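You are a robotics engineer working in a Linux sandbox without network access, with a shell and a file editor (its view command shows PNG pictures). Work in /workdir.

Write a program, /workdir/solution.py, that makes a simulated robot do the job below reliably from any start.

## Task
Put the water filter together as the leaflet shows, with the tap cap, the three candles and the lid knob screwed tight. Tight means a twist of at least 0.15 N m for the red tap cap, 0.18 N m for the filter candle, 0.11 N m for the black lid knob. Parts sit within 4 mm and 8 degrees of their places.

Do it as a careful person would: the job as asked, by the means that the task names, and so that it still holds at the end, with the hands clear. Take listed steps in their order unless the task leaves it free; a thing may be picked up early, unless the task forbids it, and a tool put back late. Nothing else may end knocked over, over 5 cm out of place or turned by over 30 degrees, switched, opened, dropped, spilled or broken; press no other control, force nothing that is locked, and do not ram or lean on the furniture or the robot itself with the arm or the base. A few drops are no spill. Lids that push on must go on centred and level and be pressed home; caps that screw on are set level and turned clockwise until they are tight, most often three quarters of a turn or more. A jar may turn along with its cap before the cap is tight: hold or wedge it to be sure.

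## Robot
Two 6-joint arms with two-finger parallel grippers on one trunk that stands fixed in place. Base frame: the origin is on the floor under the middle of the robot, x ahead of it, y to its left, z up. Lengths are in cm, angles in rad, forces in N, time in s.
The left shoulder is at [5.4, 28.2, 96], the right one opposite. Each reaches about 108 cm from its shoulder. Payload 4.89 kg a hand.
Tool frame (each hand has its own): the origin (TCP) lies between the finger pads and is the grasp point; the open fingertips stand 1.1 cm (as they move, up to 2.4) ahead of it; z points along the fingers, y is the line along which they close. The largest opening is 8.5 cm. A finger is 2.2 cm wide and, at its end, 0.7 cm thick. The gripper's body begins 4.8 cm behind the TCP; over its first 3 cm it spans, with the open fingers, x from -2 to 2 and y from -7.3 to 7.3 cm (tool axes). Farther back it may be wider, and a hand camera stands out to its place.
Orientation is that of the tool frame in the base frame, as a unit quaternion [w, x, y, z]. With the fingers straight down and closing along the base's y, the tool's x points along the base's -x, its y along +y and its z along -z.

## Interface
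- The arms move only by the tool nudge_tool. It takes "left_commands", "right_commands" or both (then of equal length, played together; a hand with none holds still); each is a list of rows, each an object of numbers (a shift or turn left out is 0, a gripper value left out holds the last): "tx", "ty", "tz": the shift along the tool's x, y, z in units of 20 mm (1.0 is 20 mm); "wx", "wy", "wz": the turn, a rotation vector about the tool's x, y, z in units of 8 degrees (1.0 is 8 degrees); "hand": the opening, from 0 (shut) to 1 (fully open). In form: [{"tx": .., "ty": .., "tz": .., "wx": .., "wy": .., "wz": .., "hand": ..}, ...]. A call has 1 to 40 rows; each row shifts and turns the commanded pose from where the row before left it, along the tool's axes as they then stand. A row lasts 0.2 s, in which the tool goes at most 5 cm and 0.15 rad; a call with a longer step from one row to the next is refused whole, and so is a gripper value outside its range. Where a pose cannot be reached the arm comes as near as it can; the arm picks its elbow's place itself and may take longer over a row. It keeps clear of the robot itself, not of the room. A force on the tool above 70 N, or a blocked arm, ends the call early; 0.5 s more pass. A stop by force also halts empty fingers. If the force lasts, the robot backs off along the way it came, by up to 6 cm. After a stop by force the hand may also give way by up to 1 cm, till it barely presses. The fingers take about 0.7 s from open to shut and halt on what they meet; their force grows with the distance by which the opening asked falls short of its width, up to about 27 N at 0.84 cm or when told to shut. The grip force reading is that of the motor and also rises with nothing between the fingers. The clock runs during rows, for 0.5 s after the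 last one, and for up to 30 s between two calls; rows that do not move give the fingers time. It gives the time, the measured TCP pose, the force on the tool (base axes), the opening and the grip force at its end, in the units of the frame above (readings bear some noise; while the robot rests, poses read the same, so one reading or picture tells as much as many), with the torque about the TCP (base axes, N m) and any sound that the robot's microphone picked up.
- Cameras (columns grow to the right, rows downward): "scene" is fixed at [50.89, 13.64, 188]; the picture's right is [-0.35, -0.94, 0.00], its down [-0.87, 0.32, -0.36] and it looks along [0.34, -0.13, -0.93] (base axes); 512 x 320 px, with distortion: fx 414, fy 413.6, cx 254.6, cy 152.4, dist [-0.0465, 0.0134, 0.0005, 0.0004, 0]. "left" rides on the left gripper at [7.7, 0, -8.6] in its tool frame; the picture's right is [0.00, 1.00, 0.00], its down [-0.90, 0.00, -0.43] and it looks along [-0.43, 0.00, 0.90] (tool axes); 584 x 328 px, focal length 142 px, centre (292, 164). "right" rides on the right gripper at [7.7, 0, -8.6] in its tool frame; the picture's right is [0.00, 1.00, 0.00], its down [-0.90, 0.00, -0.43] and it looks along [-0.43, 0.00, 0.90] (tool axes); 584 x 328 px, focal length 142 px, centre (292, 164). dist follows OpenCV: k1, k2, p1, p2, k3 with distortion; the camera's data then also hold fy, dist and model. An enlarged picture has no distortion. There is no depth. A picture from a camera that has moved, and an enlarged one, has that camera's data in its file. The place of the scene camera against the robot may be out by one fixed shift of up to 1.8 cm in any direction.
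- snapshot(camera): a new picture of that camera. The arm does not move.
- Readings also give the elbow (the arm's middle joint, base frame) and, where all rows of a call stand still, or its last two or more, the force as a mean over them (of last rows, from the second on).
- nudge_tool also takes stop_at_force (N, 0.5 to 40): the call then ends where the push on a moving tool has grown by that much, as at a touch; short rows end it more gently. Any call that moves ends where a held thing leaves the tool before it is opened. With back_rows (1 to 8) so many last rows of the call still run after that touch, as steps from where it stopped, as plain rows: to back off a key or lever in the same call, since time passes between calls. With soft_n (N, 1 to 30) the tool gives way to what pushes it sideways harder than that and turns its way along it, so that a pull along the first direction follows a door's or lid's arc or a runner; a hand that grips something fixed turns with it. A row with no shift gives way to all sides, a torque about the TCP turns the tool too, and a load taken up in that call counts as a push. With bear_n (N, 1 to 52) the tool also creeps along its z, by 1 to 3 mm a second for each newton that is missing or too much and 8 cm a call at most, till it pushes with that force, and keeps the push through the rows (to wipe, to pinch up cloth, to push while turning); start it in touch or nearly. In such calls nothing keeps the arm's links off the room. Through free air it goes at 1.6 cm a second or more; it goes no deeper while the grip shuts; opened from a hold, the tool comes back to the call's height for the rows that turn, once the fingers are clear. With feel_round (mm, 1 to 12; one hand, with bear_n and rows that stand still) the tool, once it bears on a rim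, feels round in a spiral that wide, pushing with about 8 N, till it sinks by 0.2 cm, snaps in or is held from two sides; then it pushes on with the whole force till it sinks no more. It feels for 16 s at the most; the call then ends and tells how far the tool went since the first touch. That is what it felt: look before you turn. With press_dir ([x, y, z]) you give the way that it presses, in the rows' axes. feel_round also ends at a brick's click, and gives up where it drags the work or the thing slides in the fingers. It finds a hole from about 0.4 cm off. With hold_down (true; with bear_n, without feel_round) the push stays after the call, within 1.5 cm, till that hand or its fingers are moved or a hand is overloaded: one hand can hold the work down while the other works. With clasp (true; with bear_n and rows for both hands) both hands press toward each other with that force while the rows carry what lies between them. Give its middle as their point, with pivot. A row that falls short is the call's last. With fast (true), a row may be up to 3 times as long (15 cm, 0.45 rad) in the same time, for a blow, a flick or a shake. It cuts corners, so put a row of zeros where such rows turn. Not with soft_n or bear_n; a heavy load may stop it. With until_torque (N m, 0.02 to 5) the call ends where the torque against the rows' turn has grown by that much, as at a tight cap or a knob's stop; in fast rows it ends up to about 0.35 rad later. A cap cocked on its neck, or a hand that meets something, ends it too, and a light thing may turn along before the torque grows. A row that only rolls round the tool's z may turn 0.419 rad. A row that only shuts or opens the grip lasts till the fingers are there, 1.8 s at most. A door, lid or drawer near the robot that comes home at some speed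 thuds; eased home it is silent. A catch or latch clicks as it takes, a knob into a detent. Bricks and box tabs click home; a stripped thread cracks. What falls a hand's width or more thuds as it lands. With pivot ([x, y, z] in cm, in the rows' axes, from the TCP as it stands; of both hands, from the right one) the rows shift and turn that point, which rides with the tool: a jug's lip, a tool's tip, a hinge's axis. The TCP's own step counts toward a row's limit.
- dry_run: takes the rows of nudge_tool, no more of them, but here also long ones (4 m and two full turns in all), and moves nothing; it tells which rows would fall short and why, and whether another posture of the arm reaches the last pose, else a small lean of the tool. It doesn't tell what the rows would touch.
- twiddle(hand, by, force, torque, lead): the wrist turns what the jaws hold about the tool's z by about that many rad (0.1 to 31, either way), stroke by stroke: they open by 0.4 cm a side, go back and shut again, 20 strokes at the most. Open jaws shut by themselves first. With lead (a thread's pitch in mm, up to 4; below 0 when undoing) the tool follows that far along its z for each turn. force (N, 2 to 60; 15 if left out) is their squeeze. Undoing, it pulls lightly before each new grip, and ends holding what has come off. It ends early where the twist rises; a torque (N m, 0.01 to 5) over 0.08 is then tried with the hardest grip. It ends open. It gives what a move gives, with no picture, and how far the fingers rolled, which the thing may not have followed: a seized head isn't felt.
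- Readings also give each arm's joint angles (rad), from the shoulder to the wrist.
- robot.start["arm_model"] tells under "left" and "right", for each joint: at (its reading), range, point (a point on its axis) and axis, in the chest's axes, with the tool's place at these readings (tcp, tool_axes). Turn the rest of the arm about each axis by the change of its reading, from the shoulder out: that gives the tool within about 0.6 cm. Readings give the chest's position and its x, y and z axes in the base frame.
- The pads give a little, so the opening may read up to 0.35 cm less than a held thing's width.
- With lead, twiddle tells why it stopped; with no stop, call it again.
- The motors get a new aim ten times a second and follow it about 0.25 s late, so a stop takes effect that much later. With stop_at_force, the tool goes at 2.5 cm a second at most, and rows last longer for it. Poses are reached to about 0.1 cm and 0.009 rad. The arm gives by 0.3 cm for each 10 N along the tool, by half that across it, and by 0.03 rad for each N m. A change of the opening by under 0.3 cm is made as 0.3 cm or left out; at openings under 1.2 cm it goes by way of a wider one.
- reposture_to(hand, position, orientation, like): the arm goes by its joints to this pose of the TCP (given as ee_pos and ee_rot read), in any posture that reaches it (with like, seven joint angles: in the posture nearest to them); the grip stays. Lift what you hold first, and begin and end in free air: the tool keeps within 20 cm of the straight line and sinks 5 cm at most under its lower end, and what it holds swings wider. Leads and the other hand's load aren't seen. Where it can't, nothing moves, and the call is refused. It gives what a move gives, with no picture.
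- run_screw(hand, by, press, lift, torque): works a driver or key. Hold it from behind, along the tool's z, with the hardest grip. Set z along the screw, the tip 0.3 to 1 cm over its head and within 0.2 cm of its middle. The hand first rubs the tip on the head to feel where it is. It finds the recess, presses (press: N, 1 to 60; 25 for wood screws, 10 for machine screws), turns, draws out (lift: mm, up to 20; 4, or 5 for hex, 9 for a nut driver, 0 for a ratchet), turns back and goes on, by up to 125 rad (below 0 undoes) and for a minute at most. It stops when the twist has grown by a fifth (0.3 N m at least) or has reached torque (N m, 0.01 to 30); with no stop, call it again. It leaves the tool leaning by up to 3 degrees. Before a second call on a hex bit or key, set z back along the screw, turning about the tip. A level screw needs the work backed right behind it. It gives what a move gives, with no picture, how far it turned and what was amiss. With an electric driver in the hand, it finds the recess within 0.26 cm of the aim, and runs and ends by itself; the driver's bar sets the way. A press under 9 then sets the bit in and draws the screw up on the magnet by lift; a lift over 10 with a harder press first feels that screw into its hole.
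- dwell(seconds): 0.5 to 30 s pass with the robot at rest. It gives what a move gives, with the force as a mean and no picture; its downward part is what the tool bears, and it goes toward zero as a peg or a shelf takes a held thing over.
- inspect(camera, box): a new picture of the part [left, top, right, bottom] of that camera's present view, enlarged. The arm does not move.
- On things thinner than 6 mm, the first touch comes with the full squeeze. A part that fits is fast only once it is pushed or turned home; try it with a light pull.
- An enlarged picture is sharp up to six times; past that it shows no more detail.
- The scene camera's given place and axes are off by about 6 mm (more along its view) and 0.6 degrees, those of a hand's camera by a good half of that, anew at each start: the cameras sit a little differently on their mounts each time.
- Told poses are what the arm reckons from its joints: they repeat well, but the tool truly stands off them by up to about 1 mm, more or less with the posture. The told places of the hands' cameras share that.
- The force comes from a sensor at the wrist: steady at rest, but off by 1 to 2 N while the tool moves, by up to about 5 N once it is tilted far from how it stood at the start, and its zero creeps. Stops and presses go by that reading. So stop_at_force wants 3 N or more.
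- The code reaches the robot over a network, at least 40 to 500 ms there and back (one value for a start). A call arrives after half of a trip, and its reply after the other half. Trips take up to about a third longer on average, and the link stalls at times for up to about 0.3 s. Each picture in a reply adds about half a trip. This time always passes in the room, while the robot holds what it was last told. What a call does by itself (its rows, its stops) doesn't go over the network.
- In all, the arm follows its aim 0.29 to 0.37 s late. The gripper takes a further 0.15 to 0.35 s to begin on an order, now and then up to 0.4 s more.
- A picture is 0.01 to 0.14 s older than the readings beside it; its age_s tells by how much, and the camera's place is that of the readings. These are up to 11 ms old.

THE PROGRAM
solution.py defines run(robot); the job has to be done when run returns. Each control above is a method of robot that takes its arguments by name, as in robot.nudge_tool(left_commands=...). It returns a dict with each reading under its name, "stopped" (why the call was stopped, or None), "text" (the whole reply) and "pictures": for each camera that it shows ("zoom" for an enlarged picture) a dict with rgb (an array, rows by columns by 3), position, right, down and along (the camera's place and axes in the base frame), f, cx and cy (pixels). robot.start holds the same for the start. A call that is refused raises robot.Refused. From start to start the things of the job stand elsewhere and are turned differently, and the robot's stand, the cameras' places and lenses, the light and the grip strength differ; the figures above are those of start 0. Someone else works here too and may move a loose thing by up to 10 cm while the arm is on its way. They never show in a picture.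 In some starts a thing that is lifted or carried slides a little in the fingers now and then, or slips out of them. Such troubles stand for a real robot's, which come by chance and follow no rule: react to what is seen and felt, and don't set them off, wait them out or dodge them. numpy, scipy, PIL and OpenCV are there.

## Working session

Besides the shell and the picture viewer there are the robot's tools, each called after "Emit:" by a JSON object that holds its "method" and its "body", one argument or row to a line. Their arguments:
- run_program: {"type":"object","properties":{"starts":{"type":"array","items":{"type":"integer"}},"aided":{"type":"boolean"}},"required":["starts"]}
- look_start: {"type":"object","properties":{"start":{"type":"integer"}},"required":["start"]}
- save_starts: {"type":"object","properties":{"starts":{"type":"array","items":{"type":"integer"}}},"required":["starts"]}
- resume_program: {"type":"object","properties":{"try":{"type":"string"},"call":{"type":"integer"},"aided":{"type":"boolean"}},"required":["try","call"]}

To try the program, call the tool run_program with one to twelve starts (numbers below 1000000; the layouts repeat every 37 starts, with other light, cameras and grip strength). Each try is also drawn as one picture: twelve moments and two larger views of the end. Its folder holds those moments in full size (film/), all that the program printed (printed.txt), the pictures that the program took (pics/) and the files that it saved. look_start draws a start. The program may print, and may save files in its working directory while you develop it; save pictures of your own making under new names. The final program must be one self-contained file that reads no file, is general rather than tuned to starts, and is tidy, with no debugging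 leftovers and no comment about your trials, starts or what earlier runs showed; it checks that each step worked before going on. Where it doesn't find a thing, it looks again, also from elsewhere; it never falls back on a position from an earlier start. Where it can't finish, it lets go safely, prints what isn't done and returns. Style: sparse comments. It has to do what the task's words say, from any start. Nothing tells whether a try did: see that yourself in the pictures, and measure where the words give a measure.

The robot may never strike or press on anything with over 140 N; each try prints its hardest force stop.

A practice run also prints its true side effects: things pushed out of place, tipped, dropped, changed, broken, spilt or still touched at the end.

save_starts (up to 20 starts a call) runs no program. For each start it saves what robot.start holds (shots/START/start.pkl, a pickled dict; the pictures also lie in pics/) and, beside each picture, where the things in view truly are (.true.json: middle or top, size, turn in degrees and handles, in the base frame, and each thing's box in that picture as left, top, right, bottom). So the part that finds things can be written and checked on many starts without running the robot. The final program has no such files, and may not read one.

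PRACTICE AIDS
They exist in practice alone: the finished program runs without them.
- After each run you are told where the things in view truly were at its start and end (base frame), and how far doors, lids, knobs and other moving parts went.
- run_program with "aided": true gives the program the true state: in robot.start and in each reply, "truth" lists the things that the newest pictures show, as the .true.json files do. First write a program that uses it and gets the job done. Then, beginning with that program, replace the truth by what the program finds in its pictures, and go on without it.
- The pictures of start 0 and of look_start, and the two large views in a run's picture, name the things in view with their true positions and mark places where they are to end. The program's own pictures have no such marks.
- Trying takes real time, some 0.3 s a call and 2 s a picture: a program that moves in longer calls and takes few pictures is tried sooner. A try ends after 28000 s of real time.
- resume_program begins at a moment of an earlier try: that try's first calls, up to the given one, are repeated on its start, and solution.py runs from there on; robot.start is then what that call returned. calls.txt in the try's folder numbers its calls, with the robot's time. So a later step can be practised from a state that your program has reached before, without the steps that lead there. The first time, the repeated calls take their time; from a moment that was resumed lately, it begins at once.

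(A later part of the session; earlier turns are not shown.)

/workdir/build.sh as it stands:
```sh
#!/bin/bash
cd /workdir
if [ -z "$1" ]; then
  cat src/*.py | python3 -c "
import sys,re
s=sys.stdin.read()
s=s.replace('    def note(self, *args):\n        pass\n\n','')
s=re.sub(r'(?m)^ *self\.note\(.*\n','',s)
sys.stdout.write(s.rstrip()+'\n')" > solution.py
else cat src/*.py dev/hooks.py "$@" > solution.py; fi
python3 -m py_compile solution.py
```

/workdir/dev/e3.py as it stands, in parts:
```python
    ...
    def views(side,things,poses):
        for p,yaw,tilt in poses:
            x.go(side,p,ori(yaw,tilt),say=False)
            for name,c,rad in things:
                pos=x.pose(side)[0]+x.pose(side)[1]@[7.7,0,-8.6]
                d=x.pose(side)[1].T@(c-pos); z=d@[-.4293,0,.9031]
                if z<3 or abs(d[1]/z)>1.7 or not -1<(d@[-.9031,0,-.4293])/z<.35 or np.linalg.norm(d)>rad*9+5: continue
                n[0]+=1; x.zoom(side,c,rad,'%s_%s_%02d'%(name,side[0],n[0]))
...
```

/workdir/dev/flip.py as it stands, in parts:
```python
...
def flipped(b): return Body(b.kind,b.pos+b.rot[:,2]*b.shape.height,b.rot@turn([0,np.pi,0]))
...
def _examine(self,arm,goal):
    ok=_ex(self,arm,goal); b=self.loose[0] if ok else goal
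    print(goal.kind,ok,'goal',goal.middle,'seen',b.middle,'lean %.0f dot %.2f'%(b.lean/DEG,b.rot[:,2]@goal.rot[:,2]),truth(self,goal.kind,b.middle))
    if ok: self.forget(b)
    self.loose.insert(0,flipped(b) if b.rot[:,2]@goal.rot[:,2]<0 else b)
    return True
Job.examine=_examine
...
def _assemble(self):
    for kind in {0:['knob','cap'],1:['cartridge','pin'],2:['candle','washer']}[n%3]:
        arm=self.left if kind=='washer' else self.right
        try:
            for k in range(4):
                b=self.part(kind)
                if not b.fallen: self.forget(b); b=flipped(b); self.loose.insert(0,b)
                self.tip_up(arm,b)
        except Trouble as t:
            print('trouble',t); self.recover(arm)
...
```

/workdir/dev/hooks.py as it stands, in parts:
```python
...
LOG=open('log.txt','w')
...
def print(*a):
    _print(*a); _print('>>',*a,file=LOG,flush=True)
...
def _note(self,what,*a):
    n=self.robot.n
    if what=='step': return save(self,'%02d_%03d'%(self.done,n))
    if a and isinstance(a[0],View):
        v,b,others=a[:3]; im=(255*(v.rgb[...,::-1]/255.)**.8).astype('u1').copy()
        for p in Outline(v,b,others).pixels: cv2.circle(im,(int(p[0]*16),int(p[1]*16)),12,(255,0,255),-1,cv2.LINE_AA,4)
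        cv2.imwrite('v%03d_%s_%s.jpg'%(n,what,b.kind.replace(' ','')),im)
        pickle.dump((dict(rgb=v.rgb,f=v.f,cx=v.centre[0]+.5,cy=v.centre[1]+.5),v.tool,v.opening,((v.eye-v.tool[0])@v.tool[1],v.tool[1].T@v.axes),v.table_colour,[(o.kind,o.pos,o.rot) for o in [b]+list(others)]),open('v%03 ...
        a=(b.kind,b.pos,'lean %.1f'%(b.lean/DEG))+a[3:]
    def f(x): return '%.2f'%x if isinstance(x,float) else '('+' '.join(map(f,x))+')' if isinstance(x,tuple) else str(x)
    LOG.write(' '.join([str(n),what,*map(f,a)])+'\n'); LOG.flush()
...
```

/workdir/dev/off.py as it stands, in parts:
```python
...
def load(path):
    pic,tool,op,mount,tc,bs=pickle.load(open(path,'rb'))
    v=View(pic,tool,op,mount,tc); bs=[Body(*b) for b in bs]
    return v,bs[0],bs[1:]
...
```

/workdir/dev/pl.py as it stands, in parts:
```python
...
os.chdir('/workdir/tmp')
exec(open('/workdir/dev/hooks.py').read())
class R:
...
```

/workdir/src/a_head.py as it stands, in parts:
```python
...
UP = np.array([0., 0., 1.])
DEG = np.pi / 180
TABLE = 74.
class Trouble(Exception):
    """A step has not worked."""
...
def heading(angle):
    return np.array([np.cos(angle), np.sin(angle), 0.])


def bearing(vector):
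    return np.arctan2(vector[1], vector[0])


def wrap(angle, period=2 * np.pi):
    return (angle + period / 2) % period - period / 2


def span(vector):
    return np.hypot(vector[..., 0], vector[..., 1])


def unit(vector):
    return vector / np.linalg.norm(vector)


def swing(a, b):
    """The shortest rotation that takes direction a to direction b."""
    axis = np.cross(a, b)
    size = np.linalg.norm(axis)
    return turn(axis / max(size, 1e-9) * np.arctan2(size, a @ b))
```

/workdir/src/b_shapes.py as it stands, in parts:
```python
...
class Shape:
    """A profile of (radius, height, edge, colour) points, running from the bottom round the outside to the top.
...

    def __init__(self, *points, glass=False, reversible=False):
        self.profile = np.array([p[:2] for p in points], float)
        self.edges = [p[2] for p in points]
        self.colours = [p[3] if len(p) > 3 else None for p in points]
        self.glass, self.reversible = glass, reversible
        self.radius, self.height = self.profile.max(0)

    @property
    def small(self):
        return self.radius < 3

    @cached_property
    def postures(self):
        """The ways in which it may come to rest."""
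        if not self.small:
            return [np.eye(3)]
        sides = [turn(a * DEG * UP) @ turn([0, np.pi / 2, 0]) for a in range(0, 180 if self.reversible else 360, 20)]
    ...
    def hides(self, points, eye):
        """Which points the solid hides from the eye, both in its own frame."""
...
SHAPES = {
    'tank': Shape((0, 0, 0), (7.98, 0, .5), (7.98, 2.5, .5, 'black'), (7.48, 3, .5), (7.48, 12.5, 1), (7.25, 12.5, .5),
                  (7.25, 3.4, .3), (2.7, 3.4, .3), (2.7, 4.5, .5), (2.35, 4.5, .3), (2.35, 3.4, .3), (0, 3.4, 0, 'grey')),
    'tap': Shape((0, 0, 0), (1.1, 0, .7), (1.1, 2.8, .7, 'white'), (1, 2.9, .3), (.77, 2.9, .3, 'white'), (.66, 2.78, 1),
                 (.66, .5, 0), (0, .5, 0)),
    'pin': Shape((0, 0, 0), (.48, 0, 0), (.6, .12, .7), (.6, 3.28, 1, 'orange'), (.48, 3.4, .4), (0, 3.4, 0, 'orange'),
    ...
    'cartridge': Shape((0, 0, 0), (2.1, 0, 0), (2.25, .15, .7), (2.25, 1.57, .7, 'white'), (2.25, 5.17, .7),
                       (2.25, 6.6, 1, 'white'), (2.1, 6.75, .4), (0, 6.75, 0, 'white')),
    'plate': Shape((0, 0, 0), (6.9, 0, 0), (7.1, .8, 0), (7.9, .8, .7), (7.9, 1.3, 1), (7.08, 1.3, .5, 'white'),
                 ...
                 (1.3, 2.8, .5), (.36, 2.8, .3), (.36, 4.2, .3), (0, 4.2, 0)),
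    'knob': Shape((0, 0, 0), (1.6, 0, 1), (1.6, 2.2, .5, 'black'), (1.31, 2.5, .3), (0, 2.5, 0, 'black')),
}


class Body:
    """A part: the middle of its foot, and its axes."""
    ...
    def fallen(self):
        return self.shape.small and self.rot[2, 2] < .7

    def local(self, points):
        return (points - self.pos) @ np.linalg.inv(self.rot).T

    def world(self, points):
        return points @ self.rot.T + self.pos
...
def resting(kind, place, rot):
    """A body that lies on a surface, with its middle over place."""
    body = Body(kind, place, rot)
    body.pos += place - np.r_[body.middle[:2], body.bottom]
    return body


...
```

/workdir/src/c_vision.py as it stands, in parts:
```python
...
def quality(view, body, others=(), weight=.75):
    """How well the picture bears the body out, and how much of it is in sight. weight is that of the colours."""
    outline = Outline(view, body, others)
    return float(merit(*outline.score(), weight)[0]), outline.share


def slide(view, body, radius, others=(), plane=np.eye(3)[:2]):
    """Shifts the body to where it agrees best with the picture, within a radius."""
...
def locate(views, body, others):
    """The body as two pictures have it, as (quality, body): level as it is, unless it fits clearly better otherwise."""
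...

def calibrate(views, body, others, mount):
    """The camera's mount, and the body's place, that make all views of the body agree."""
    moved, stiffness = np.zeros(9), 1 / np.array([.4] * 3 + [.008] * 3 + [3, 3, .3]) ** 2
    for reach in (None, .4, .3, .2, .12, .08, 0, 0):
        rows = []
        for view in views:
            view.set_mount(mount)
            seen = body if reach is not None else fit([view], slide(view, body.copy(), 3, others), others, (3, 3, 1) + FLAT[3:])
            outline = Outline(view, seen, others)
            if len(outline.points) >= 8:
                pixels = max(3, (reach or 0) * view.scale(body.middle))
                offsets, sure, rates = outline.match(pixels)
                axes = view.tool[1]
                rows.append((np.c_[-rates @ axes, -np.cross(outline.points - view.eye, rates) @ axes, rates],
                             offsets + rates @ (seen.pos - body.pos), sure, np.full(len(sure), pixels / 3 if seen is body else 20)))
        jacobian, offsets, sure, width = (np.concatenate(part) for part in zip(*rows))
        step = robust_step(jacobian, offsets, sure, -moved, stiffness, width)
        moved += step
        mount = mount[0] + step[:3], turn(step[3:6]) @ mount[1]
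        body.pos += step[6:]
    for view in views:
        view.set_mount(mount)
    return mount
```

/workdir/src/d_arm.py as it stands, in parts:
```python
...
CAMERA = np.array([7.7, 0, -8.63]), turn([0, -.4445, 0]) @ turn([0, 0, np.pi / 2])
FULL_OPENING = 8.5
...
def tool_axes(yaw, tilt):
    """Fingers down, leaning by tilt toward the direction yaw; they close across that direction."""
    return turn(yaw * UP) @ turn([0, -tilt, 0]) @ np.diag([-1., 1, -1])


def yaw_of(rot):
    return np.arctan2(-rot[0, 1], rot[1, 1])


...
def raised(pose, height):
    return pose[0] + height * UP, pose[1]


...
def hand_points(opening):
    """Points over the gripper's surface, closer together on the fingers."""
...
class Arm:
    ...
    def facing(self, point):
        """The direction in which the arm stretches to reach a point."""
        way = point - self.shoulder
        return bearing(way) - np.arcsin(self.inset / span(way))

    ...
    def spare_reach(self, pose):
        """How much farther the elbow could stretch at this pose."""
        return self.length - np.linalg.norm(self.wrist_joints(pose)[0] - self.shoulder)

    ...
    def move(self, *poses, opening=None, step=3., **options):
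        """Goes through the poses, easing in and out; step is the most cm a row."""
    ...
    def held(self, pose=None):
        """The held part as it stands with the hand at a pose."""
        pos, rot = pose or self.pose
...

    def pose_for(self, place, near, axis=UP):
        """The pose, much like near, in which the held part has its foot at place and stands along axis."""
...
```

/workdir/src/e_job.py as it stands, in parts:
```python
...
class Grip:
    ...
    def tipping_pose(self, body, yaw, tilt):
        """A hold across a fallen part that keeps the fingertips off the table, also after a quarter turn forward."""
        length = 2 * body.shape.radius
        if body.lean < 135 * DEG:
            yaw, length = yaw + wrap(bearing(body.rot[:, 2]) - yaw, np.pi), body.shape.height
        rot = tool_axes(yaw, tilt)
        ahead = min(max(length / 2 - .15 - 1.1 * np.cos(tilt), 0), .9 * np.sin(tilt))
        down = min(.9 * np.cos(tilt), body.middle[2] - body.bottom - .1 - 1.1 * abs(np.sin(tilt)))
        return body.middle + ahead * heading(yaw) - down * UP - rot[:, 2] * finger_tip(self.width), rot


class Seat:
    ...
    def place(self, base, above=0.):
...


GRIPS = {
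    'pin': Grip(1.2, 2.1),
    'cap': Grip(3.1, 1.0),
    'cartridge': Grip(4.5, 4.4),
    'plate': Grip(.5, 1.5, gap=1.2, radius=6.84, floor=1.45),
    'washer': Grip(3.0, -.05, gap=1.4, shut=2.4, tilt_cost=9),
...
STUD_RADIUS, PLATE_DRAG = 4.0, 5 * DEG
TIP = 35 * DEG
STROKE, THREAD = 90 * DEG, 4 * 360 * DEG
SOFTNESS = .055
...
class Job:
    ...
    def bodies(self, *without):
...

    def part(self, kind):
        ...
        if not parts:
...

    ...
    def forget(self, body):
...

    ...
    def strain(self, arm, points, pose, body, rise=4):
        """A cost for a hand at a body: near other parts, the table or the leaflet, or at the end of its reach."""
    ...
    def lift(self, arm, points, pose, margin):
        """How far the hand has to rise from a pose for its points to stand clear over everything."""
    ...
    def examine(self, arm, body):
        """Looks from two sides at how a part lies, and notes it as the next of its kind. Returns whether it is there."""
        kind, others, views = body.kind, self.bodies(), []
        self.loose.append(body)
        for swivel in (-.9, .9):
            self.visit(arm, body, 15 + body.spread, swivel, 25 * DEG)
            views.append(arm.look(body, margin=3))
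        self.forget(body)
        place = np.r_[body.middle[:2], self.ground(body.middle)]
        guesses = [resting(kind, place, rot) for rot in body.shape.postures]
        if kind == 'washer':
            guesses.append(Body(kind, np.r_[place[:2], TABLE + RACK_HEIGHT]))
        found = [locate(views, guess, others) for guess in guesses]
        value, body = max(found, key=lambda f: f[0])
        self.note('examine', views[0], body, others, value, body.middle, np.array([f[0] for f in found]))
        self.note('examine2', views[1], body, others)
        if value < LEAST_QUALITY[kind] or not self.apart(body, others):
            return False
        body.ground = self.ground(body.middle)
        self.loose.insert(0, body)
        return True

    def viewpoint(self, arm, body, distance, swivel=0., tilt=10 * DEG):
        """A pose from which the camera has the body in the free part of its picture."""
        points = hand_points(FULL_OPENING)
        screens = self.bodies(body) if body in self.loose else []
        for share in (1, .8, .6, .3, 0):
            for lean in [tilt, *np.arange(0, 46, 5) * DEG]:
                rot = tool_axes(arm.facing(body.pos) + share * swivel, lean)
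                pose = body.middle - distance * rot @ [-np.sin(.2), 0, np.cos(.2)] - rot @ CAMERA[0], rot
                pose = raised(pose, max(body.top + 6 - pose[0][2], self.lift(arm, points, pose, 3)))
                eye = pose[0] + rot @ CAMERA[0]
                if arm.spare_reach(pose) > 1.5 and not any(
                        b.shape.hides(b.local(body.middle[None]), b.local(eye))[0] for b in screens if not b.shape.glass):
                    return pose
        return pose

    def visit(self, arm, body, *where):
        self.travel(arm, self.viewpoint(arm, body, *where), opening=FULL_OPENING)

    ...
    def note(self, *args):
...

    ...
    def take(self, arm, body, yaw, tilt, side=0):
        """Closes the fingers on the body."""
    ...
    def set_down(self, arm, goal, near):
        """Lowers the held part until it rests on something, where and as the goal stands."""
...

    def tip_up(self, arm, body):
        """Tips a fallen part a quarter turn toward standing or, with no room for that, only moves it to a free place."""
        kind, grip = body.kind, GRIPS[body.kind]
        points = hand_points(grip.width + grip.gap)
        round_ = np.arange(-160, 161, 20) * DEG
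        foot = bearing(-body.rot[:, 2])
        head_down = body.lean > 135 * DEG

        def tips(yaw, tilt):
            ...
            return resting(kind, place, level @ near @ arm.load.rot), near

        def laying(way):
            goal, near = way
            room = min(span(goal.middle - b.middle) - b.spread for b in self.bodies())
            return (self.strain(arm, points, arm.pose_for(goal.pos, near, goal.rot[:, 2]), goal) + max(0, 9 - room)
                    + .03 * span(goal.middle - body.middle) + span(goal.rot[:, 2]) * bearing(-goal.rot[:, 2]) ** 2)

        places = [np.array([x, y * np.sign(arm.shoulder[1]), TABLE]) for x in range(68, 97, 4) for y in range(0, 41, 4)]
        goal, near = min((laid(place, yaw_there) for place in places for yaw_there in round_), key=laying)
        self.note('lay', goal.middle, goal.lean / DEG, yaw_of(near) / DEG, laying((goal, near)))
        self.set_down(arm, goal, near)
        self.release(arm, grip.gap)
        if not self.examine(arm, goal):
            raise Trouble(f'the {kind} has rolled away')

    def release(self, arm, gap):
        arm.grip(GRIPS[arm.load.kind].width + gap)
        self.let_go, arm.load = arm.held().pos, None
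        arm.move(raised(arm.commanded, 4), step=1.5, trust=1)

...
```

View /workdir/tmp/m1.png

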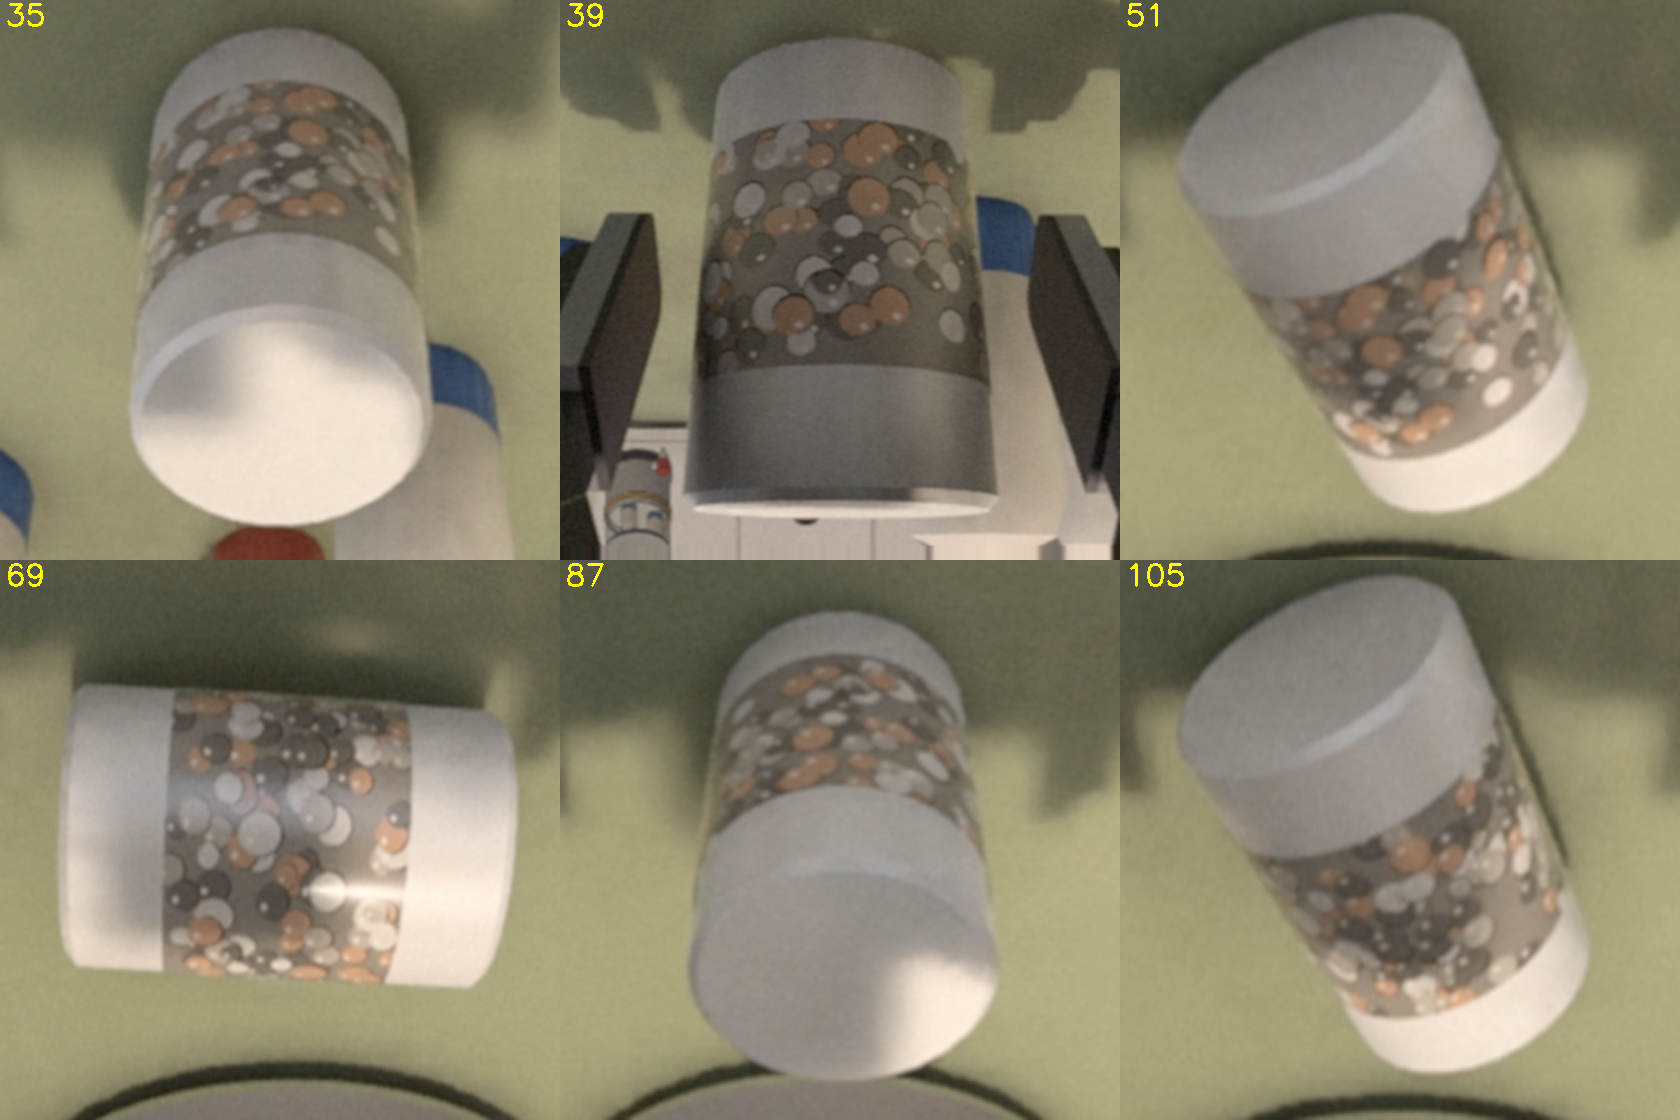

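```bash
cd /workdir && python3 - <<'E'
def sub(path, old, new):
    s=open(path).read()
    assert s.count(old)==1, (path, old, s.count(old))
    open(path,'w').write(s.replace(old,new))
def between(path, a, b, new):
    s=open(path).read()
    i=s.index(a); j=s.index(b,i)
    open(path,'w').write(s[:i]+new+s[j:])
B='src/b_shapes.py'; C='src/c_vision.py'; D='src/d_arm.py'; J='src/e_job.py'
sub(B,"(2.1, 6.75, .4), (0, 6.75, 0, 'white')),","(2.1, 6.75, .4), (0, 6.75, 0, 'white'), reversible=True),")
sub(B,"""(0, 2.5, 0, 'black')),
""","""(0, 2.5, 0, 'black')),
    'cap bore': Shape((1.15, 0, 1)),
    'knob bore': Shape((.42, 0, 1)),
""")
sub(B,"""    @property
    def middle(self):""","""    def flipped(self):
        return Body(self.kind, 2 * self.middle - self.pos, self.rot * [-1, 1, -1])

    @property
    def middle(self):""")
sub(C,"""def calibrate(views""",'''def bore_shows(views, body, others):
    """Above 0 if the pictures show a bore in the body's foot, below 0 if they show a plain face there."""
    evidence = 0.
    for view in views:
        squareness = unit(body.pos - view.eye) @ body.rot[:, 2]
        if squareness > .25:
            bore = slide(view, Body(f'{body.kind} bore', body.pos, body.rot), .3, others, body.rot.T[:2])
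            value, share = quality(view, bore, others, 0)
            evidence += squareness * share * (value - .35)
            print('bore', round(squareness, 2), round(value, 2), round(share, 2))
    return evidence


def calibrate(views''')
sub(J,"""        for swivel in (-.9, .9):
            self.visit(arm, body, 15 + body.spread, swivel, 25 * DEG)
""","""        for swivel in (-.9, .9):
            self.visit(arm, body, 15 + body.spread, swivel, 30 * DEG, views)
""")
sub(J,"""        self.note('examine', views[0]""","""        if f'{kind} bore' in SHAPES and bore_shows(views, body.flipped(), others) > bore_shows(views, body, others):
            body = locate(views, resting(kind, place, body.flipped().rot), others)[1]
        self.note('examine', views[0]""")
between(J,"    def viewpoint(","    def visit(",'''    def viewpoint(self, arm, body, distance, swivel=0., tilt=10 * DEG, unlike=()):
        """A pose from which the camera has the body in the free part of its picture, and not as in some earlier views."""
        points = hand_points(FULL_OPENING)
        screens = [b for b in self.bodies(body) if not b.shape.glass] if body in self.loose else []
        swivels = [share * swivel for share in (1, .8, .6, .3, 0)] + [-1.3, 1.3, -1.8, 1.8]
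        for yaw, lean in product(swivels, [tilt, *np.arange(0, 46, 5) * DEG]):
            rot = tool_axes(arm.facing(body.pos) + yaw, lean)
            pose = body.middle - distance * rot @ [-np.sin(.2), 0, np.cos(.2)] - rot @ CAMERA[0], rot
            pose = raised(pose, max(body.top + 6 - pose[0][2], self.lift(arm, points, pose, 3)))
            eye = pose[0] + rot @ CAMERA[0]
            if (arm.spare_reach(pose) > 1.5 and all(unit(eye - body.middle) @ unit(v.eye - body.middle) < .85 for v in unlike)
                    and not any(b.shape.hides(b.local(body.middle[None]), b.local(eye))[0] for b in screens)):
                return pose
        return raised((body.middle, tool_axes(arm.facing(body.pos), 45 * DEG)), 30 - 0 * distance)

''')
sub('dev/hooks.py',"open('v%03d.pkl'%n,'wb')","open('v%03d%s.pkl'%(n,'b' if what=='examine2' else ''),'wb')")
E
grep -n "viewpoint" src/e_job.py
```

```text
278:    def viewpoint(self, arm, body, distance, swivel=0., tilt=10 * DEG, unlike=()):
294:        self.travel(arm, self.viewpoint(arm, body, *where), opening=FULL_OPENING)
```

```bash
cd /workdir && python3 - <<'E'
def sub(path, old, new):
    s=open(path).read()
    assert s.count(old)==1, (path, old, s.count(old))
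    open(path,'w').write(s.replace(old,new))
J='src/e_job.py'
sub(J,"[-1.3, 1.3, -1.8, 1.8]","[-1.3, 1.3, -1.8, 1.8, 0]")
sub(J,"""                return pose
        return raised((body.middle, tool_axes(arm.facing(body.pos), 45 * DEG)), 30 - 0 * distance)
""","""                break
        return pose
""")
sub(J,"for x in range(68, 97, 4) for y in range(0, 41, 4)","for x in range(66, 88, 3) for y in range(0, 43, 3)")
sub('dev/flip.py',"{0:['knob','cap'],1:['cartridge','pin'],2:['candle','washer']}[n%3]","['cap','knob']")
sub('dev/flip.py',"    for kind in ['cap','knob']:","    for b in [b for b in self.loose if b.kind=='upper tank']: pass\n    for kind in ['cap','knob']:")
sub('dev/flip.py',"""            for k in range(4):
                b=self.part(kind)
""","""            for k in range(5):
                self.failures=2
                b=self.part(kind)
""")
sub('dev/flip.py',"    self.loose.insert(0,flipped(b) if b.rot[:,2]@goal.rot[:,2]<0 else b)\n","    self.loose.insert(0,flipped(b) if b.rot[:,2]@goal.rot[:,2]<0 else b)\n")
E
./build.sh dev/full.py dev/flip.py
```

```text
(no output)
```

Emit:
{"method": "run_program", "body": {
  "starts": [5,6,7,10],
  "aided": true
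}}

```text
start 5: the program ran to its end; ended at 533 s after 202 calls; force stops 0; side effects: none; picture: runs/038_start5/film.png
truly, at the start (base frame, cm): steel lower tank middle [83.9, -3.6, 80.2], turned -92.0 degrees; orange valve pin middle [67.8, -7.7, 75.7], turned -109.0 degrees; mineral cartridge middle [69.6, -26.3, 77.4], turned -93.0 degrees; candle plate middle [97.9, 16.6, 75.6], turned -101.0 degrees; black washer middle [100.3, 36.8, 75.5], turned -81.0 degrees; black washer middle [93.9, 35.8, 75.5], turned -81.0 degrees; black washer middle [87.4, 34.8, 75.5], turned -81.0 degrees; yellow sealing ring middle [72.7, 39.3, 74.4], turned -107.0 degrees; clear upper tank middle [72.2, -41.3, 79.0], turned -86.0 degrees; blue sieve middle [94.8, -21.5, 74.9], turned -90.0 degrees; steel lid middle [78.2, 16.3, 76.1], turned -93.0 degrees; red tap cap middle [68.2, -16.6, 75.5], turned -107.0 degrees; filter candle middle [74.0, -16.0, 77.6], turned -89.0 degrees; filter candle middle [82.0, -17.4, 77.6], turned -85.0 degrees; filter candle middle [77.2, -25.4, 77.6], turned -72.0 degrees; black lid knob middle [91.1, -40.2, 75.2], turned -89.0 degrees
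truly, at the end (base frame, cm): steel lower tank middle [83.9, -3.6, 80.2], turned -92.0 degrees; orange valve pin middle [67.8, -7.7, 75.7], turned -109.0 degrees; mineral cartridge middle [69.6, -26.3, 77.4], turned -93.0 degrees; candle plate middle [97.9, 16.6, 75.6], turned -101.0 degrees; black washer middle [100.3, 36.8, 75.5], turned -81.0 degrees; black washer middle [93.9, 35.8, 75.5], turned -81.0 degrees; black washer middle [87.4, 34.8, 75.5], turned -81.0 degrees; yellow sealing ring middle [72.7, 39.3, 74.4], turned -107.0 degrees; clear upper tank middle [72.2, -41.3, 79.0], turned -86.0 degrees; blue sieve middle [94.8, -21.5, 74.9], turned -90.0 degrees; steel lid middle [78.2, 16.3, 76.1], turned -93.0 degrees; red tap cap middle [66.0, 0.1, 75.5], turned 70.0 degrees; filter candle middle [74.0, -16.0, 77.6], turned -89.0 degrees; filter candle middle [82.0, -17.4, 77.6], turned -85.0 degrees; filter candle middle [77.2, -25.4, 77.6], turned -72.0 degrees; black lid knob middle [87.3, -36.1, 75.5], turned -110.0 degrees
bore 0.5 0.94 1.0
bore 0.36 0.52 1.0
cap True goal [66.    0.   75.55] seen [66.45 -0.12 75.5 ] lean 88 dot -1.00 truth [66.4, -0.1, 75.5] tilt 88 yaw 10.0
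bore 0.56 0.95 1.0
cap True goal [66.    0.   75.55] seen [66.08  0.04 75.46] lean 88 dot -1.00 truth [66.0, 0.1, 75.5] tilt 88 yaw -110.0
bore 0.69 0.97 1.0
bore 0.71 0.93 1.0
cap True goal [66.    0.   75.52] seen [65.92 -0.   75.54] lean 179 dot -1.00 truth [65.9, 0.1, 75.5] tilt 179 yaw 30.0
bore 0.54 0.41 1.0
bore 0.33 0.94 1.0
cap True goal [66.    0.   75.55] seen [65.59 -0.24 75.55] lean 90 dot 1.00 truth [65.6, -0.2, 75.5] tilt 90 yaw -170.0
bore 0.6 0.42 1.0
cap True goal [66.    0.   75.55] seen [66.15 -0.05 75.45] lean 90 dot -1.00 truth [66.0, 0.1, 75.5] tilt 90 yaw 70.0
bore 0.44 0.33 1.0
bore 0.38 0.36 1.0
knob True goal [ 87.  -39.   75.6] seen [ 87.2  -39.46  75.6 ] lean 90 dot 1.00 truth [87.3, -39.1, 75.5] tilt 90 yaw -11.0
bore 0.55 0.93 1.0
knob True goal [ 87.  -36.   75.6] seen [ 87.22 -35.94  75.6 ] lean 90 dot -1.00 truth [87.2, -35.9, 75.5] tilt 90 yaw -70.0
bore 0.42 0.88 1.0
knob True goal [ 87.  -36.   75.6] seen [ 87.36 -36.14  75.6 ] lean 90 dot -1.00 truth [87.4, -36.1, 75.5] tilt 90 yaw -110.0
bore 0.41 0.86 1.0
knob True goal [ 87.  -36.   75.6] seen [ 87.31 -36.08  75.53] lean 90 dot -1.00 truth [87.3, -36.0, 75.5] tilt 90 yaw -110.0
bore 0.41 0.86 1.0
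knob True goal [ 87.  -36.   75.6] seen [ 87.24 -36.15  75.6 ] lean 90 dot -1.00 truth [87.3, -36.1, 75.5] tilt 90 yaw -110.0
The filter is put together.
real 562 cpu 95

start 6: the program ran to its end; ended at 541 s after 203 calls; force stops 0; side effects: none; picture: runs/038_start6/film.png
truly, at the start (base frame, cm): steel lower tank middle [82.4, -3.2, 80.2], turned -88.0 degrees; orange valve pin middle [74.5, -18.1, 75.7], turned -119.0 degrees; mineral cartridge middle [65.0, -27.4, 77.4], turned -92.0 degrees; candle plate middle [91.1, 17.5, 75.6], turned -95.0 degrees; black washer middle [97.3, 32.4, 75.5], turned -88.0 degrees; black washer middle [90.8, 32.2, 75.5], turned -88.0 degrees; black washer middle [84.3, 31.9, 75.5], turned -88.0 degrees; yellow sealing ring middle [70.8, 38.7, 74.4], turned -85.0 degrees; clear upper tank middle [70.6, -44.2, 79.0], turned -71.0 degrees; blue sieve middle [96.7, -23.6, 74.9], turned -88.0 degrees; steel lid middle [70.9, 15.5, 76.1], turned -87.0 degrees; red tap cap middle [62.5, -13.3, 75.5], turned -80.0 degrees; filter candle middle [82.6, -15.0, 77.6], turned -93.0 degrees; filter candle middle [74.8, -25.3, 77.6], turned -93.0 degrees; filter candle middle [81.5, -30.7, 77.6], turned -80.0 degrees; black lid knob middle [94.3, -39.0, 75.2], turned -62.0 degrees
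truly, at the end (base frame, cm): steel lower tank middle [82.4, -3.2, 80.2], turned -88.0 degrees; orange valve pin middle [74.5, -18.1, 75.7], turned -119.0 degrees; mineral cartridge middle [65.0, -27.4, 77.4], turned -92.0 degrees; candle plate middle [91.1, 17.5, 75.6], turned -95.0 degrees; black washer middle [97.3, 32.4, 75.5], turned -88.0 degrees; black washer middle [90.8, 32.2, 75.5], turned -88.0 degrees; black washer middle [84.3, 31.9, 75.5], turned -88.0 degrees; yellow sealing ring middle [70.8, 38.7, 74.4], turned -85.0 degrees; clear upper tank middle [70.6, -44.2, 79.0], turned -71.0 degrees; blue sieve middle [96.7, -23.6, 74.9], turned -88.0 degrees; steel lid middle [70.9, 15.5, 76.1], turned -87.0 degrees; red tap cap middle [65.9, -11.9, 75.5], turned 70.0 degrees; filter candle middle [82.6, -15.0, 77.6], turned -93.0 degrees; filter candle middle [74.8, -25.3, 77.6], turned -93.0 degrees; filter candle middle [81.5, -30.7, 77.6], turned -80.0 degrees; black lid knob middle [87.2, -42.1, 75.6], turned -130.0 degrees
bore 0.28 0.79 1.0
bore 0.58 0.39 1.0
cap True goal [ 66.   -12.    75.55] seen [ 65.7  -12.21  75.61] lean 88 dot -1.00 truth [65.7, -12.2, 75.5] tilt 88 yaw 30.0
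bore 0.53 0.88 1.0
cap True goal [ 66.   -12.    75.55] seen [ 66.07 -12.04  75.5 ] lean 88 dot -1.00 truth [66.0, -12.0, 75.5] tilt 88 yaw -110.0
bore 0.7 0.94 1.0
bore 0.71 0.9 1.0
cap True goal [ 66.   -12.    75.53] seen [ 65.96 -11.98  75.53] lean 180 dot -1.00 truth [65.9, -11.9, 75.5] tilt 180 yaw 50.0
bore 0.53 0.88 1.0
bore 0.33 0.53 1.0
cap True goal [ 66.   -12.    75.55] seen [ 65.9  -12.04  75.55] lean 90 dot 1.00 truth [65.9, -12.0, 75.5] tilt 90 yaw -150.0
bore 0.57 0.34 1.0
cap True goal [ 66.   -12.    75.55] seen [ 65.96 -11.99  75.55] lean 90 dot 1.00 truth [65.9, -11.9, 75.5] tilt 90 yaw 70.0
bore 0.27 0.4 1.0
bore 0.56 0.7 1.0
knob True goal [ 87.  -42.   75.6] seen [ 86.41 -42.12  75.6 ] lean 90 dot -1.00 truth [86.4, -42.0, 75.6] tilt 90 yaw -171.0
bore 0.56 0.82 1.0
knob True goal [ 87.  -42.   75.6] seen [ 87.3  -42.21  75.6 ] lean 90 dot -1.00 truth [87.3, -42.1, 75.6] tilt 90 yaw -130.0
bore 0.56 0.82 1.0
knob True goal [ 87.  -42.   75.6] seen [ 87.28 -42.21  75.6 ] lean 90 dot -1.00 truth [87.3, -42.1, 75.6] tilt 90 yaw -130.0
bore 0.56 0.82 1.0
knob True goal [ 87.  -42.   75.6] seen [ 87.37 -42.33  75.6 ] lean 90 dot -1.00 truth [87.4, -42.2, 75.6] tilt 90 yaw -130.0
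bore 0.55 0.85 1.0
knob True goal [ 87.  -42.   75.6] seen [ 87.22 -42.2   75.6 ] lean 90 dot -1.00 truth [87.2, -42.1, 75.6] tilt 90 yaw -130.0
The filter is put together.
real 572 cpu 95

start 7: the program ran to its end; ended at 565 s after 206 calls; force stops 0; side effects: none; picture: runs/038_start7/film.png
truly, at the start (base frame, cm): steel lower tank middle [85.3, -3.0, 80.2], turned -96.0 degrees; orange valve pin middle [71.7, -14.5, 75.7], turned -98.0 degrees; mineral cartridge middle [65.2, -26.4, 77.4], turned -124.0 degrees; candle plate middle [94.6, 17.8, 75.6], turned -98.0 degrees; black washer middle [107.7, 32.2, 75.5], turned -105.0 degrees; black washer middle [101.4, 33.9, 75.5], turned -105.0 degrees; black washer middle [95.1, 35.5, 75.5], turned -105.0 degrees; yellow sealing ring middle [74.5, 38.6, 74.4], turned -109.0 degrees; clear upper tank middle [81.4, -48.5, 79.0], turned -98.0 degrees; blue sieve middle [96.5, -24.3, 74.9], turned -92.0 degrees; steel lid middle [69.6, 17.6, 76.1], turned -89.0 degrees; red tap cap middle [70.8, -5.9, 75.5], turned -90.0 degrees; filter candle middle [77.6, -15.9, 77.6], turned -88.0 degrees; filter candle middle [73.5, -25.2, 77.6], turned -82.0 degrees; filter candle middle [82.1, -32.4, 77.6], turned -88.0 degrees; black lid knob middle [87.9, -36.0, 75.2], turned -67.0 degrees
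truly, at the end (base frame, cm): steel lower tank middle [85.3, -3.0, 80.2], turned -96.0 degrees; orange valve pin middle [71.7, -14.5, 75.7], turned -98.0 degrees; mineral cartridge middle [65.2, -26.4, 77.4], turned -124.0 degrees; candle plate middle [94.6, 17.8, 75.6], turned -98.0 degrees; black washer middle [107.7, 32.2, 75.5], turned -105.0 degrees; black washer middle [101.4, 33.9, 75.5], turned -105.0 degrees; black washer middle [95.1, 35.5, 75.5], turned -105.0 degrees; yellow sealing ring middle [74.5, 38.6, 74.4], turned -109.0 degrees; clear upper tank middle [81.4, -48.5, 79.0], turned -98.0 degrees; blue sieve middle [96.5, -24.3, 74.9], turned -92.0 degrees; steel lid middle [69.6, 17.6, 76.1], turned -89.0 degrees; red tap cap middle [66.0, -6.2, 75.5], turned 10.0 degrees; filter candle middle [77.6, -15.9, 77.6], turned -88.0 degrees; filter candle middle [73.5, -25.2, 77.6], turned -82.0 degrees; filter candle middle [82.1, -32.4, 77.6], turned -88.0 degrees; black lid knob middle [66.3, -39.1, 75.5], turned 170.0 degrees
bore 0.54 0.38 1.0
bore 0.34 0.93 1.0
cap True goal [66.   -6.   75.55] seen [66.   -5.87 75.47] lean 88 dot -1.00 truth [66.0, -5.9, 75.5] tilt 88 yaw -170.0
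bore 0.7 0.96 1.0
bore 0.7 0.93 1.0
cap True goal [66.   -6.   75.52] seen [65.89 -6.02 75.54] lean 180 dot -1.00 truth [65.9, -6.0, 75.6] tilt 178 yaw 70.0
bore 0.49 0.93 1.0
bore 0.37 0.49 1.0
cap True goal [66.   -6.   75.55] seen [66.53 -5.95 75.55] lean 90 dot 1.00 truth [66.5, -5.9, 75.5] tilt 90 yaw 10.0
bore 0.71 0.41 1.0
bore 0.7 0.46 1.0
cap True goal [66.   -6.   75.52] seen [66.02 -5.96 75.34] lean 180 dot -1.00 truth [66.0, -6.0, 75.5] tilt 0 yaw 12.0
bore 0.5 0.38 1.0
bore 0.38 0.93 1.0
cap True goal [66.   -6.   75.55] seen [65.97 -6.18 75.47] lean 90 dot -1.00 truth [66.0, -6.2, 75.5] tilt 90 yaw 10.0
bore 0.71 0.09 1.0
bore 0.72 0.04 1.0
knob True goal [ 66.   -39.    75.25] seen [ 65.74 -39.07  75.25] lean 0 dot -1.00 truth [65.8, -39.1, 75.2] tilt 0 yaw -147.0
bore 0.45 0.21 1.0
bore 0.47 0.88 1.0
knob True goal [ 66.  -39.   75.6] seen [ 65.94 -38.95  75.6 ] lean 90 dot -1.00 truth [65.9, -39.0, 75.6] tilt 90 yaw 170.0
bore 0.57 0.92 1.0
knob True goal [ 66.  -39.   75.6] seen [ 66.17 -38.92  75.6 ] lean 90 dot -1.00 truth [66.2, -38.9, 75.6] tilt 90 yaw -70.0
bore 0.7 0.93 1.0
bore 0.71 0.96 1.0
knob True goal [ 66.   -39.    75.25] seen [ 65.98 -38.95  75.26] lean 180 dot -1.00 truth [66.0, -39.0, 75.2] tilt 180 yaw -153.0
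bore 0.43 0.35 1.0
bore 0.48 0.22 1.0
knob True goal [ 66.  -39.   75.6] seen [ 66.28 -39.1   75.6 ] lean 90 dot 1.00 truth [66.3, -39.1, 75.5] tilt 90 yaw 170.0
The filter is put together.
real 603 cpu 93

start 10: the program ran to its end; ended at 325 s after 128 calls; force stops 0; side effects: none; picture: runs/038_start10/film.png
truly, at the start (base frame, cm): steel lower tank middle [81.4, -2.0, 80.2], turned -93.0 degrees; orange valve pin middle [62.9, -9.2, 75.7], turned -91.0 degrees; mineral cartridge middle [65.6, -22.1, 77.4], turned -62.0 degrees; candle plate middle [92.4, 18.1, 75.6], turned -109.0 degrees; black washer middle [97.9, 36.3, 75.5], turned -77.0 degrees; black washer middle [91.6, 34.8, 75.5], turned -77.0 degrees; black washer middle [85.2, 33.3, 75.5], turned -77.0 degrees; yellow sealing ring middle [71.7, 40.9, 74.4], turned -89.0 degrees; clear upper tank middle [71.3, -45.4, 79.0], turned -106.0 degrees; blue sieve middle [95.3, -24.2, 74.9], turned -91.0 degrees; steel lid middle [69.7, 17.0, 76.1], turned -99.0 degrees; red tap cap middle [65.4, -3.9, 75.5], turned -67.0 degrees; filter candle middle [75.8, -15.8, 77.6], turned -109.0 degrees; filter candle middle [79.2, -23.7, 77.6], turned -114.0 degrees; filter candle middle [72.6, -21.8, 77.6], turned -91.0 degrees; black lid knob middle [87.2, -39.7, 75.2], turned -86.0 degrees
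truly, at the end (base frame, cm): steel lower tank middle [81.4, -2.0, 80.2], turned -93.0 degrees; orange valve pin middle [62.9, -9.2, 75.7], turned -91.0 degrees; mineral cartridge middle [65.6, -22.1, 77.4], turned -62.0 degrees; candle plate middle [92.4, 18.1, 75.6], turned -109.0 degrees; black washer middle [97.9, 36.3, 75.5], turned -77.0 degrees; black washer middle [91.6, 34.8, 75.5], turned -77.0 degrees; black washer middle [85.2, 33.3, 75.5], turned -77.0 degrees; yellow sealing ring middle [71.7, 40.9, 74.4], turned -89.0 degrees; clear upper tank middle [71.3, -45.4, 79.0], turned -106.0 degrees; blue sieve middle [95.3, -24.2, 74.9], turned -91.0 degrees; steel lid middle [69.7, 17.0, 76.1], turned -99.0 degrees; red tap cap middle [68.0, 4.7, 75.5], turned -66.0 degrees; filter candle middle [75.8, -15.8, 77.6], turned -109.0 degrees; filter candle middle [79.2, -23.7, 77.6], turned -114.0 degrees; filter candle middle [72.6, -21.8, 77.6], turned -91.0 degrees; black lid knob middle [86.4, -38.9, 75.5], turned 10.0 degrees
   [41 nudge_tool] stopped in row 26 (right hand): the held thing left the tool; the commanded pose is now the measured one
trouble stopped in row 26 (right hand): the held thing left the tool; the commanded pose is now the measured one
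bore 0.3 0.38 1.0
bore 0.55 0.86 1.0
knob True goal [ 87.  -39.   75.6] seen [ 87.25 -39.12  75.7 ] lean 89 dot -1.00 truth [87.3, -39.0, 75.5] tilt 90 yaw -170.0
bore 0.74 0.94 1.0
bore 0.73 0.96 1.0
knob True goal [ 87.   -39.    75.25] seen [ 87.02 -38.97  75.37] lean 179 dot -1.00 truth [87.0, -38.9, 75.2] tilt 180 yaw 115.0
bore 0.56 0.12 1.0
bore 0.3 0.76 1.0
knob True goal [ 87.  -39.   75.6] seen [ 87.01 -38.97  75.67] lean 90 dot 1.00 truth [87.0, -38.9, 75.5] tilt 90 yaw -170.0
bore 0.75 0.04 1.0
bore 0.73 0.14 1.0
knob True goal [ 87.   -39.    75.25] seen [ 86.93 -38.94  75.4 ] lean 0 dot 1.00 truth [86.9, -38.8, 75.2] tilt 0 yaw 65.0
bore 0.32 0.33 1.0
bore 0.55 0.9 1.0
knob True goal [ 87.  -39.   75.6] seen [ 86.45 -39.08  75.6 ] lean 90 dot -1.00 truth [86.4, -38.9, 75.5] tilt 90 yaw 10.0
The filter is put together.
real 351 cpu 54
```

```bash
cd /workdir && python3 - <<'E'
def sub(path, old, new):
    s=open(path).read()
    assert s.count(old)==1, (path, old, s.count(old))
    open(path,'w').write(s.replace(old,new))
def between(path, a, b, new):
    s=open(path).read()
    i=s.index(a); j=s.index(b,i)
    open(path,'w').write(s[:i]+new+s[j:])
B='src/b_shapes.py'; C='src/c_vision.py'; D='src/d_arm.py'; J='src/e_job.py'
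sub(C,"""(value - .35)
            print('bore', round(squareness, 2), round(value, 2), round(share, 2))
""","""(value - .6)
""")
sub(C,"body.pos, body.rot), .3, others, body.rot.T[:2])","body.pos, body.rot), .35, others, body.rot.T[:2])")
sub(J,"""        if f'{kind} bore' in SHAPES and bore_shows(views, body.flipped(), others) > bore_shows(views, body, others):
            body = locate(views, resting(kind, place, body.flipped().rot), others)[1]
""","""        if f'{kind} bore' in SHAPES:
            reverse = locate(views, resting(kind, place, body.rot * [-1, 1, -1]), others)[1]
            self.note('bore', bore_shows(views, body, others), bore_shows(views, reverse, others))
            body = max(body, reverse, key=lambda guess: bore_shows(views, guess, others))
""")
sub(B,"""    def flipped(self):
        return Body(self.kind, 2 * self.middle - self.pos, self.rot * [-1, 1, -1])

""","")
between(J,"    def tip_up(","    def release(",'''    def plan_tipping(self, arm, body):
        """How best to take a fallen part: (cost, yaw, tilt, whether it can be tipped toward standing from that hold)."""
        grip, foot = GRIPS[body.kind], bearing(-body.rot[:, 2])
        points, ways = hand_points(grip.width + grip.gap), []
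        for yaw, tilt in product(YAWS if body.head_down else (foot, wrap(foot + np.pi)), (TIP, TIP / 2, 0, -TIP / 2)):
            tips = tilt == TIP and (body.head_down or body.shape.reversible or yaw == foot)
            cost = self.strain(arm, points, grip.pose(body, yaw, tilt), body) + .2 * yaw ** 2
            ways.append((cost + (0 if tips else 5 + abs(tilt)), yaw, tilt, tips))
        return min(ways)

    def plan_laying(self, arm, tilt):
        """A free place for the held part, with the hand at a tilt: (the part as it would lie there, the hand's axes)."""
        points, best = hand_points(arm.opening + 2), (np.inf,)
        for x, y, yaw in product(range(66, 88, 3), range(0, 43, 3), YAWS):
            near = tool_axes(yaw, tilt)
            axis = near @ arm.load.rot[:, 2]
            level = swing(axis, np.sign(axis[2]) * UP if abs(axis[2]) > .7 else heading(bearing(axis)))
            goal = resting(arm.load.kind, np.array([x, y * np.sign(arm.shoulder[1]), TABLE]), level @ near @ arm.load.rot)
            room = min(span(goal.middle - b.middle) - b.spread for b in self.bodies())
            cost = max(0, 8 - room) + .03 * span(goal.middle - arm.pose[0])
            if cost < best[0]:
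                cost += self.strain(arm, points, arm.pose_for(goal.pos, near, goal.rot[:, 2]), goal)
            if cost < best[0] and span(goal.rot[:, 2]) > .7:
                cost += self.plan_tipping(arm, goal)[0]
            if cost < best[0]:
                best = cost, goal, near
        self.note('lay', best[1].middle, best[1].lean / DEG, yaw_of(best[2]) / DEG, best[0])
        return best[1:]

    def tip_up(self, arm, body):
        """Tips a fallen part a quarter turn toward standing or, with no room for that, only moves it to a free place."""
        cost, yaw, tilt, tips = self.plan_tipping(arm, body)
        self.note('tip', body.kind, body.middle, body.lean / DEG, yaw / DEG, tilt / DEG, tips, cost)
        if not np.isfinite(cost):
            self.forget(body)
            raise Trouble(f'cannot reach the {body.kind}')
        self.take(arm, body, yaw, tilt)
        arm.move(raised(arm.commanded, 1.5), step=.6)
        goal, near = self.plan_laying(arm, tilt - np.pi / 2 * tips)
        self.set_down(arm, goal, near)
        self.release(arm, GRIPS[body.kind].gap)
        if not self.examine(arm, goal):
            raise Trouble(f'the {body.kind} has rolled away')

''')
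sub(J,"TIP = 35 * DEG\n","TIP, YAWS = 35 * DEG, np.arange(-160, 161, 20) * DEG\n")
sub(J,"if body.lean < 135 * DEG:","if not body.head_down:")
sub(B,"""        return self.shape.small and self.rot[2, 2] < .7
""","""        return self.shape.small and self.rot[2, 2] < .7

    @property
    def head_down(self):
        return self.rot[2, 2] < -.7
""")
E
cat > dev/drop.py <<'E'
NAMES={'cap':'tap cap','knob':'knob','pin':'pin','cartridge':'cartridge','candle':'filter candle','washer':'washer','plate':'plate','ring':'ring','upper tank':'upper','sieve':'sieve','lid':'steel lid'}
START=int(os.getcwd().split('start')[-1]); RNG=np.random.default_rng(START*7+int(os.getcwd().split('/')[-1][:3]) if os.getcwd().split('/')[-1][:3].isdigit() else START)
D={'left':None,'step':-1}
def truth(job,kind,near):
    t=[x for x in job.robot.truth or [] if NAMES[kind] in x['name']]
    if not t: return 'unseen'
    x=min(t,key=lambda x:np.linalg.norm(np.array(x['centre'])-near))
    return 'truth %s tilt %s'%(x['centre'],x['tilt'])
_lower=Job.lower
def _lo(self,arm,base,near):
    if D['step']!=self.done and RNG.random()<CHANCE.get(arm.load.kind,CHANCE['*']): D['left']=int(RNG.integers(3,22))
    D['step']=self.done
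    try: return _lower(self,arm,base,near)
    finally: D['left']=None
Job.lower=_lo
_send=Arm.send
def _se(self,rows,**o):
    if D['left'] is not None and self.load:
        if o: D['left']=None
        elif len(rows)<=D['left']+2: D['left']=max(1,D['left']-len(rows))
        else:
            k=D['left']; D['left']=None
            rows=[dict(r,hand=min(1,(GRIPS[self.load.kind].width+2.5)/FULL_OPENING)) if i>=k else r for i,r in enumerate(rows[:k+3])]
            _send(self,rows); self.grip(self.asked)
            print('DROP',self.load.kind,'at',self.held().pos)
            return 'dropped'
    return _send(self,rows,**o)
Arm.send=_se
_ex=Job.examine
def _examine(self,arm,goal):
    ok=_ex(self,arm,goal); b=self.loose[0] if ok else goal
    self.note('EX',goal.kind,ok,b.middle,'lean %.0f'%(b.lean/DEG),truth(self,goal.kind,b.middle))
    return ok
Job.examine=_examine
_p2=print
def print(*a):
    s=' '.join(map(str,a))
    if s.startswith(('Setback: dropped','   [')): LOG.write('>> '+s+'\n')
    else: _p2(*a)
CHANCE={'*':.35,'pin':.6,'cap':.6,'cartridge':.6,'knob':.9,'washer':.3,'candle':.3}
E
./build.sh dev/quick.py dev/drop.py
```

```text
(no output)
```

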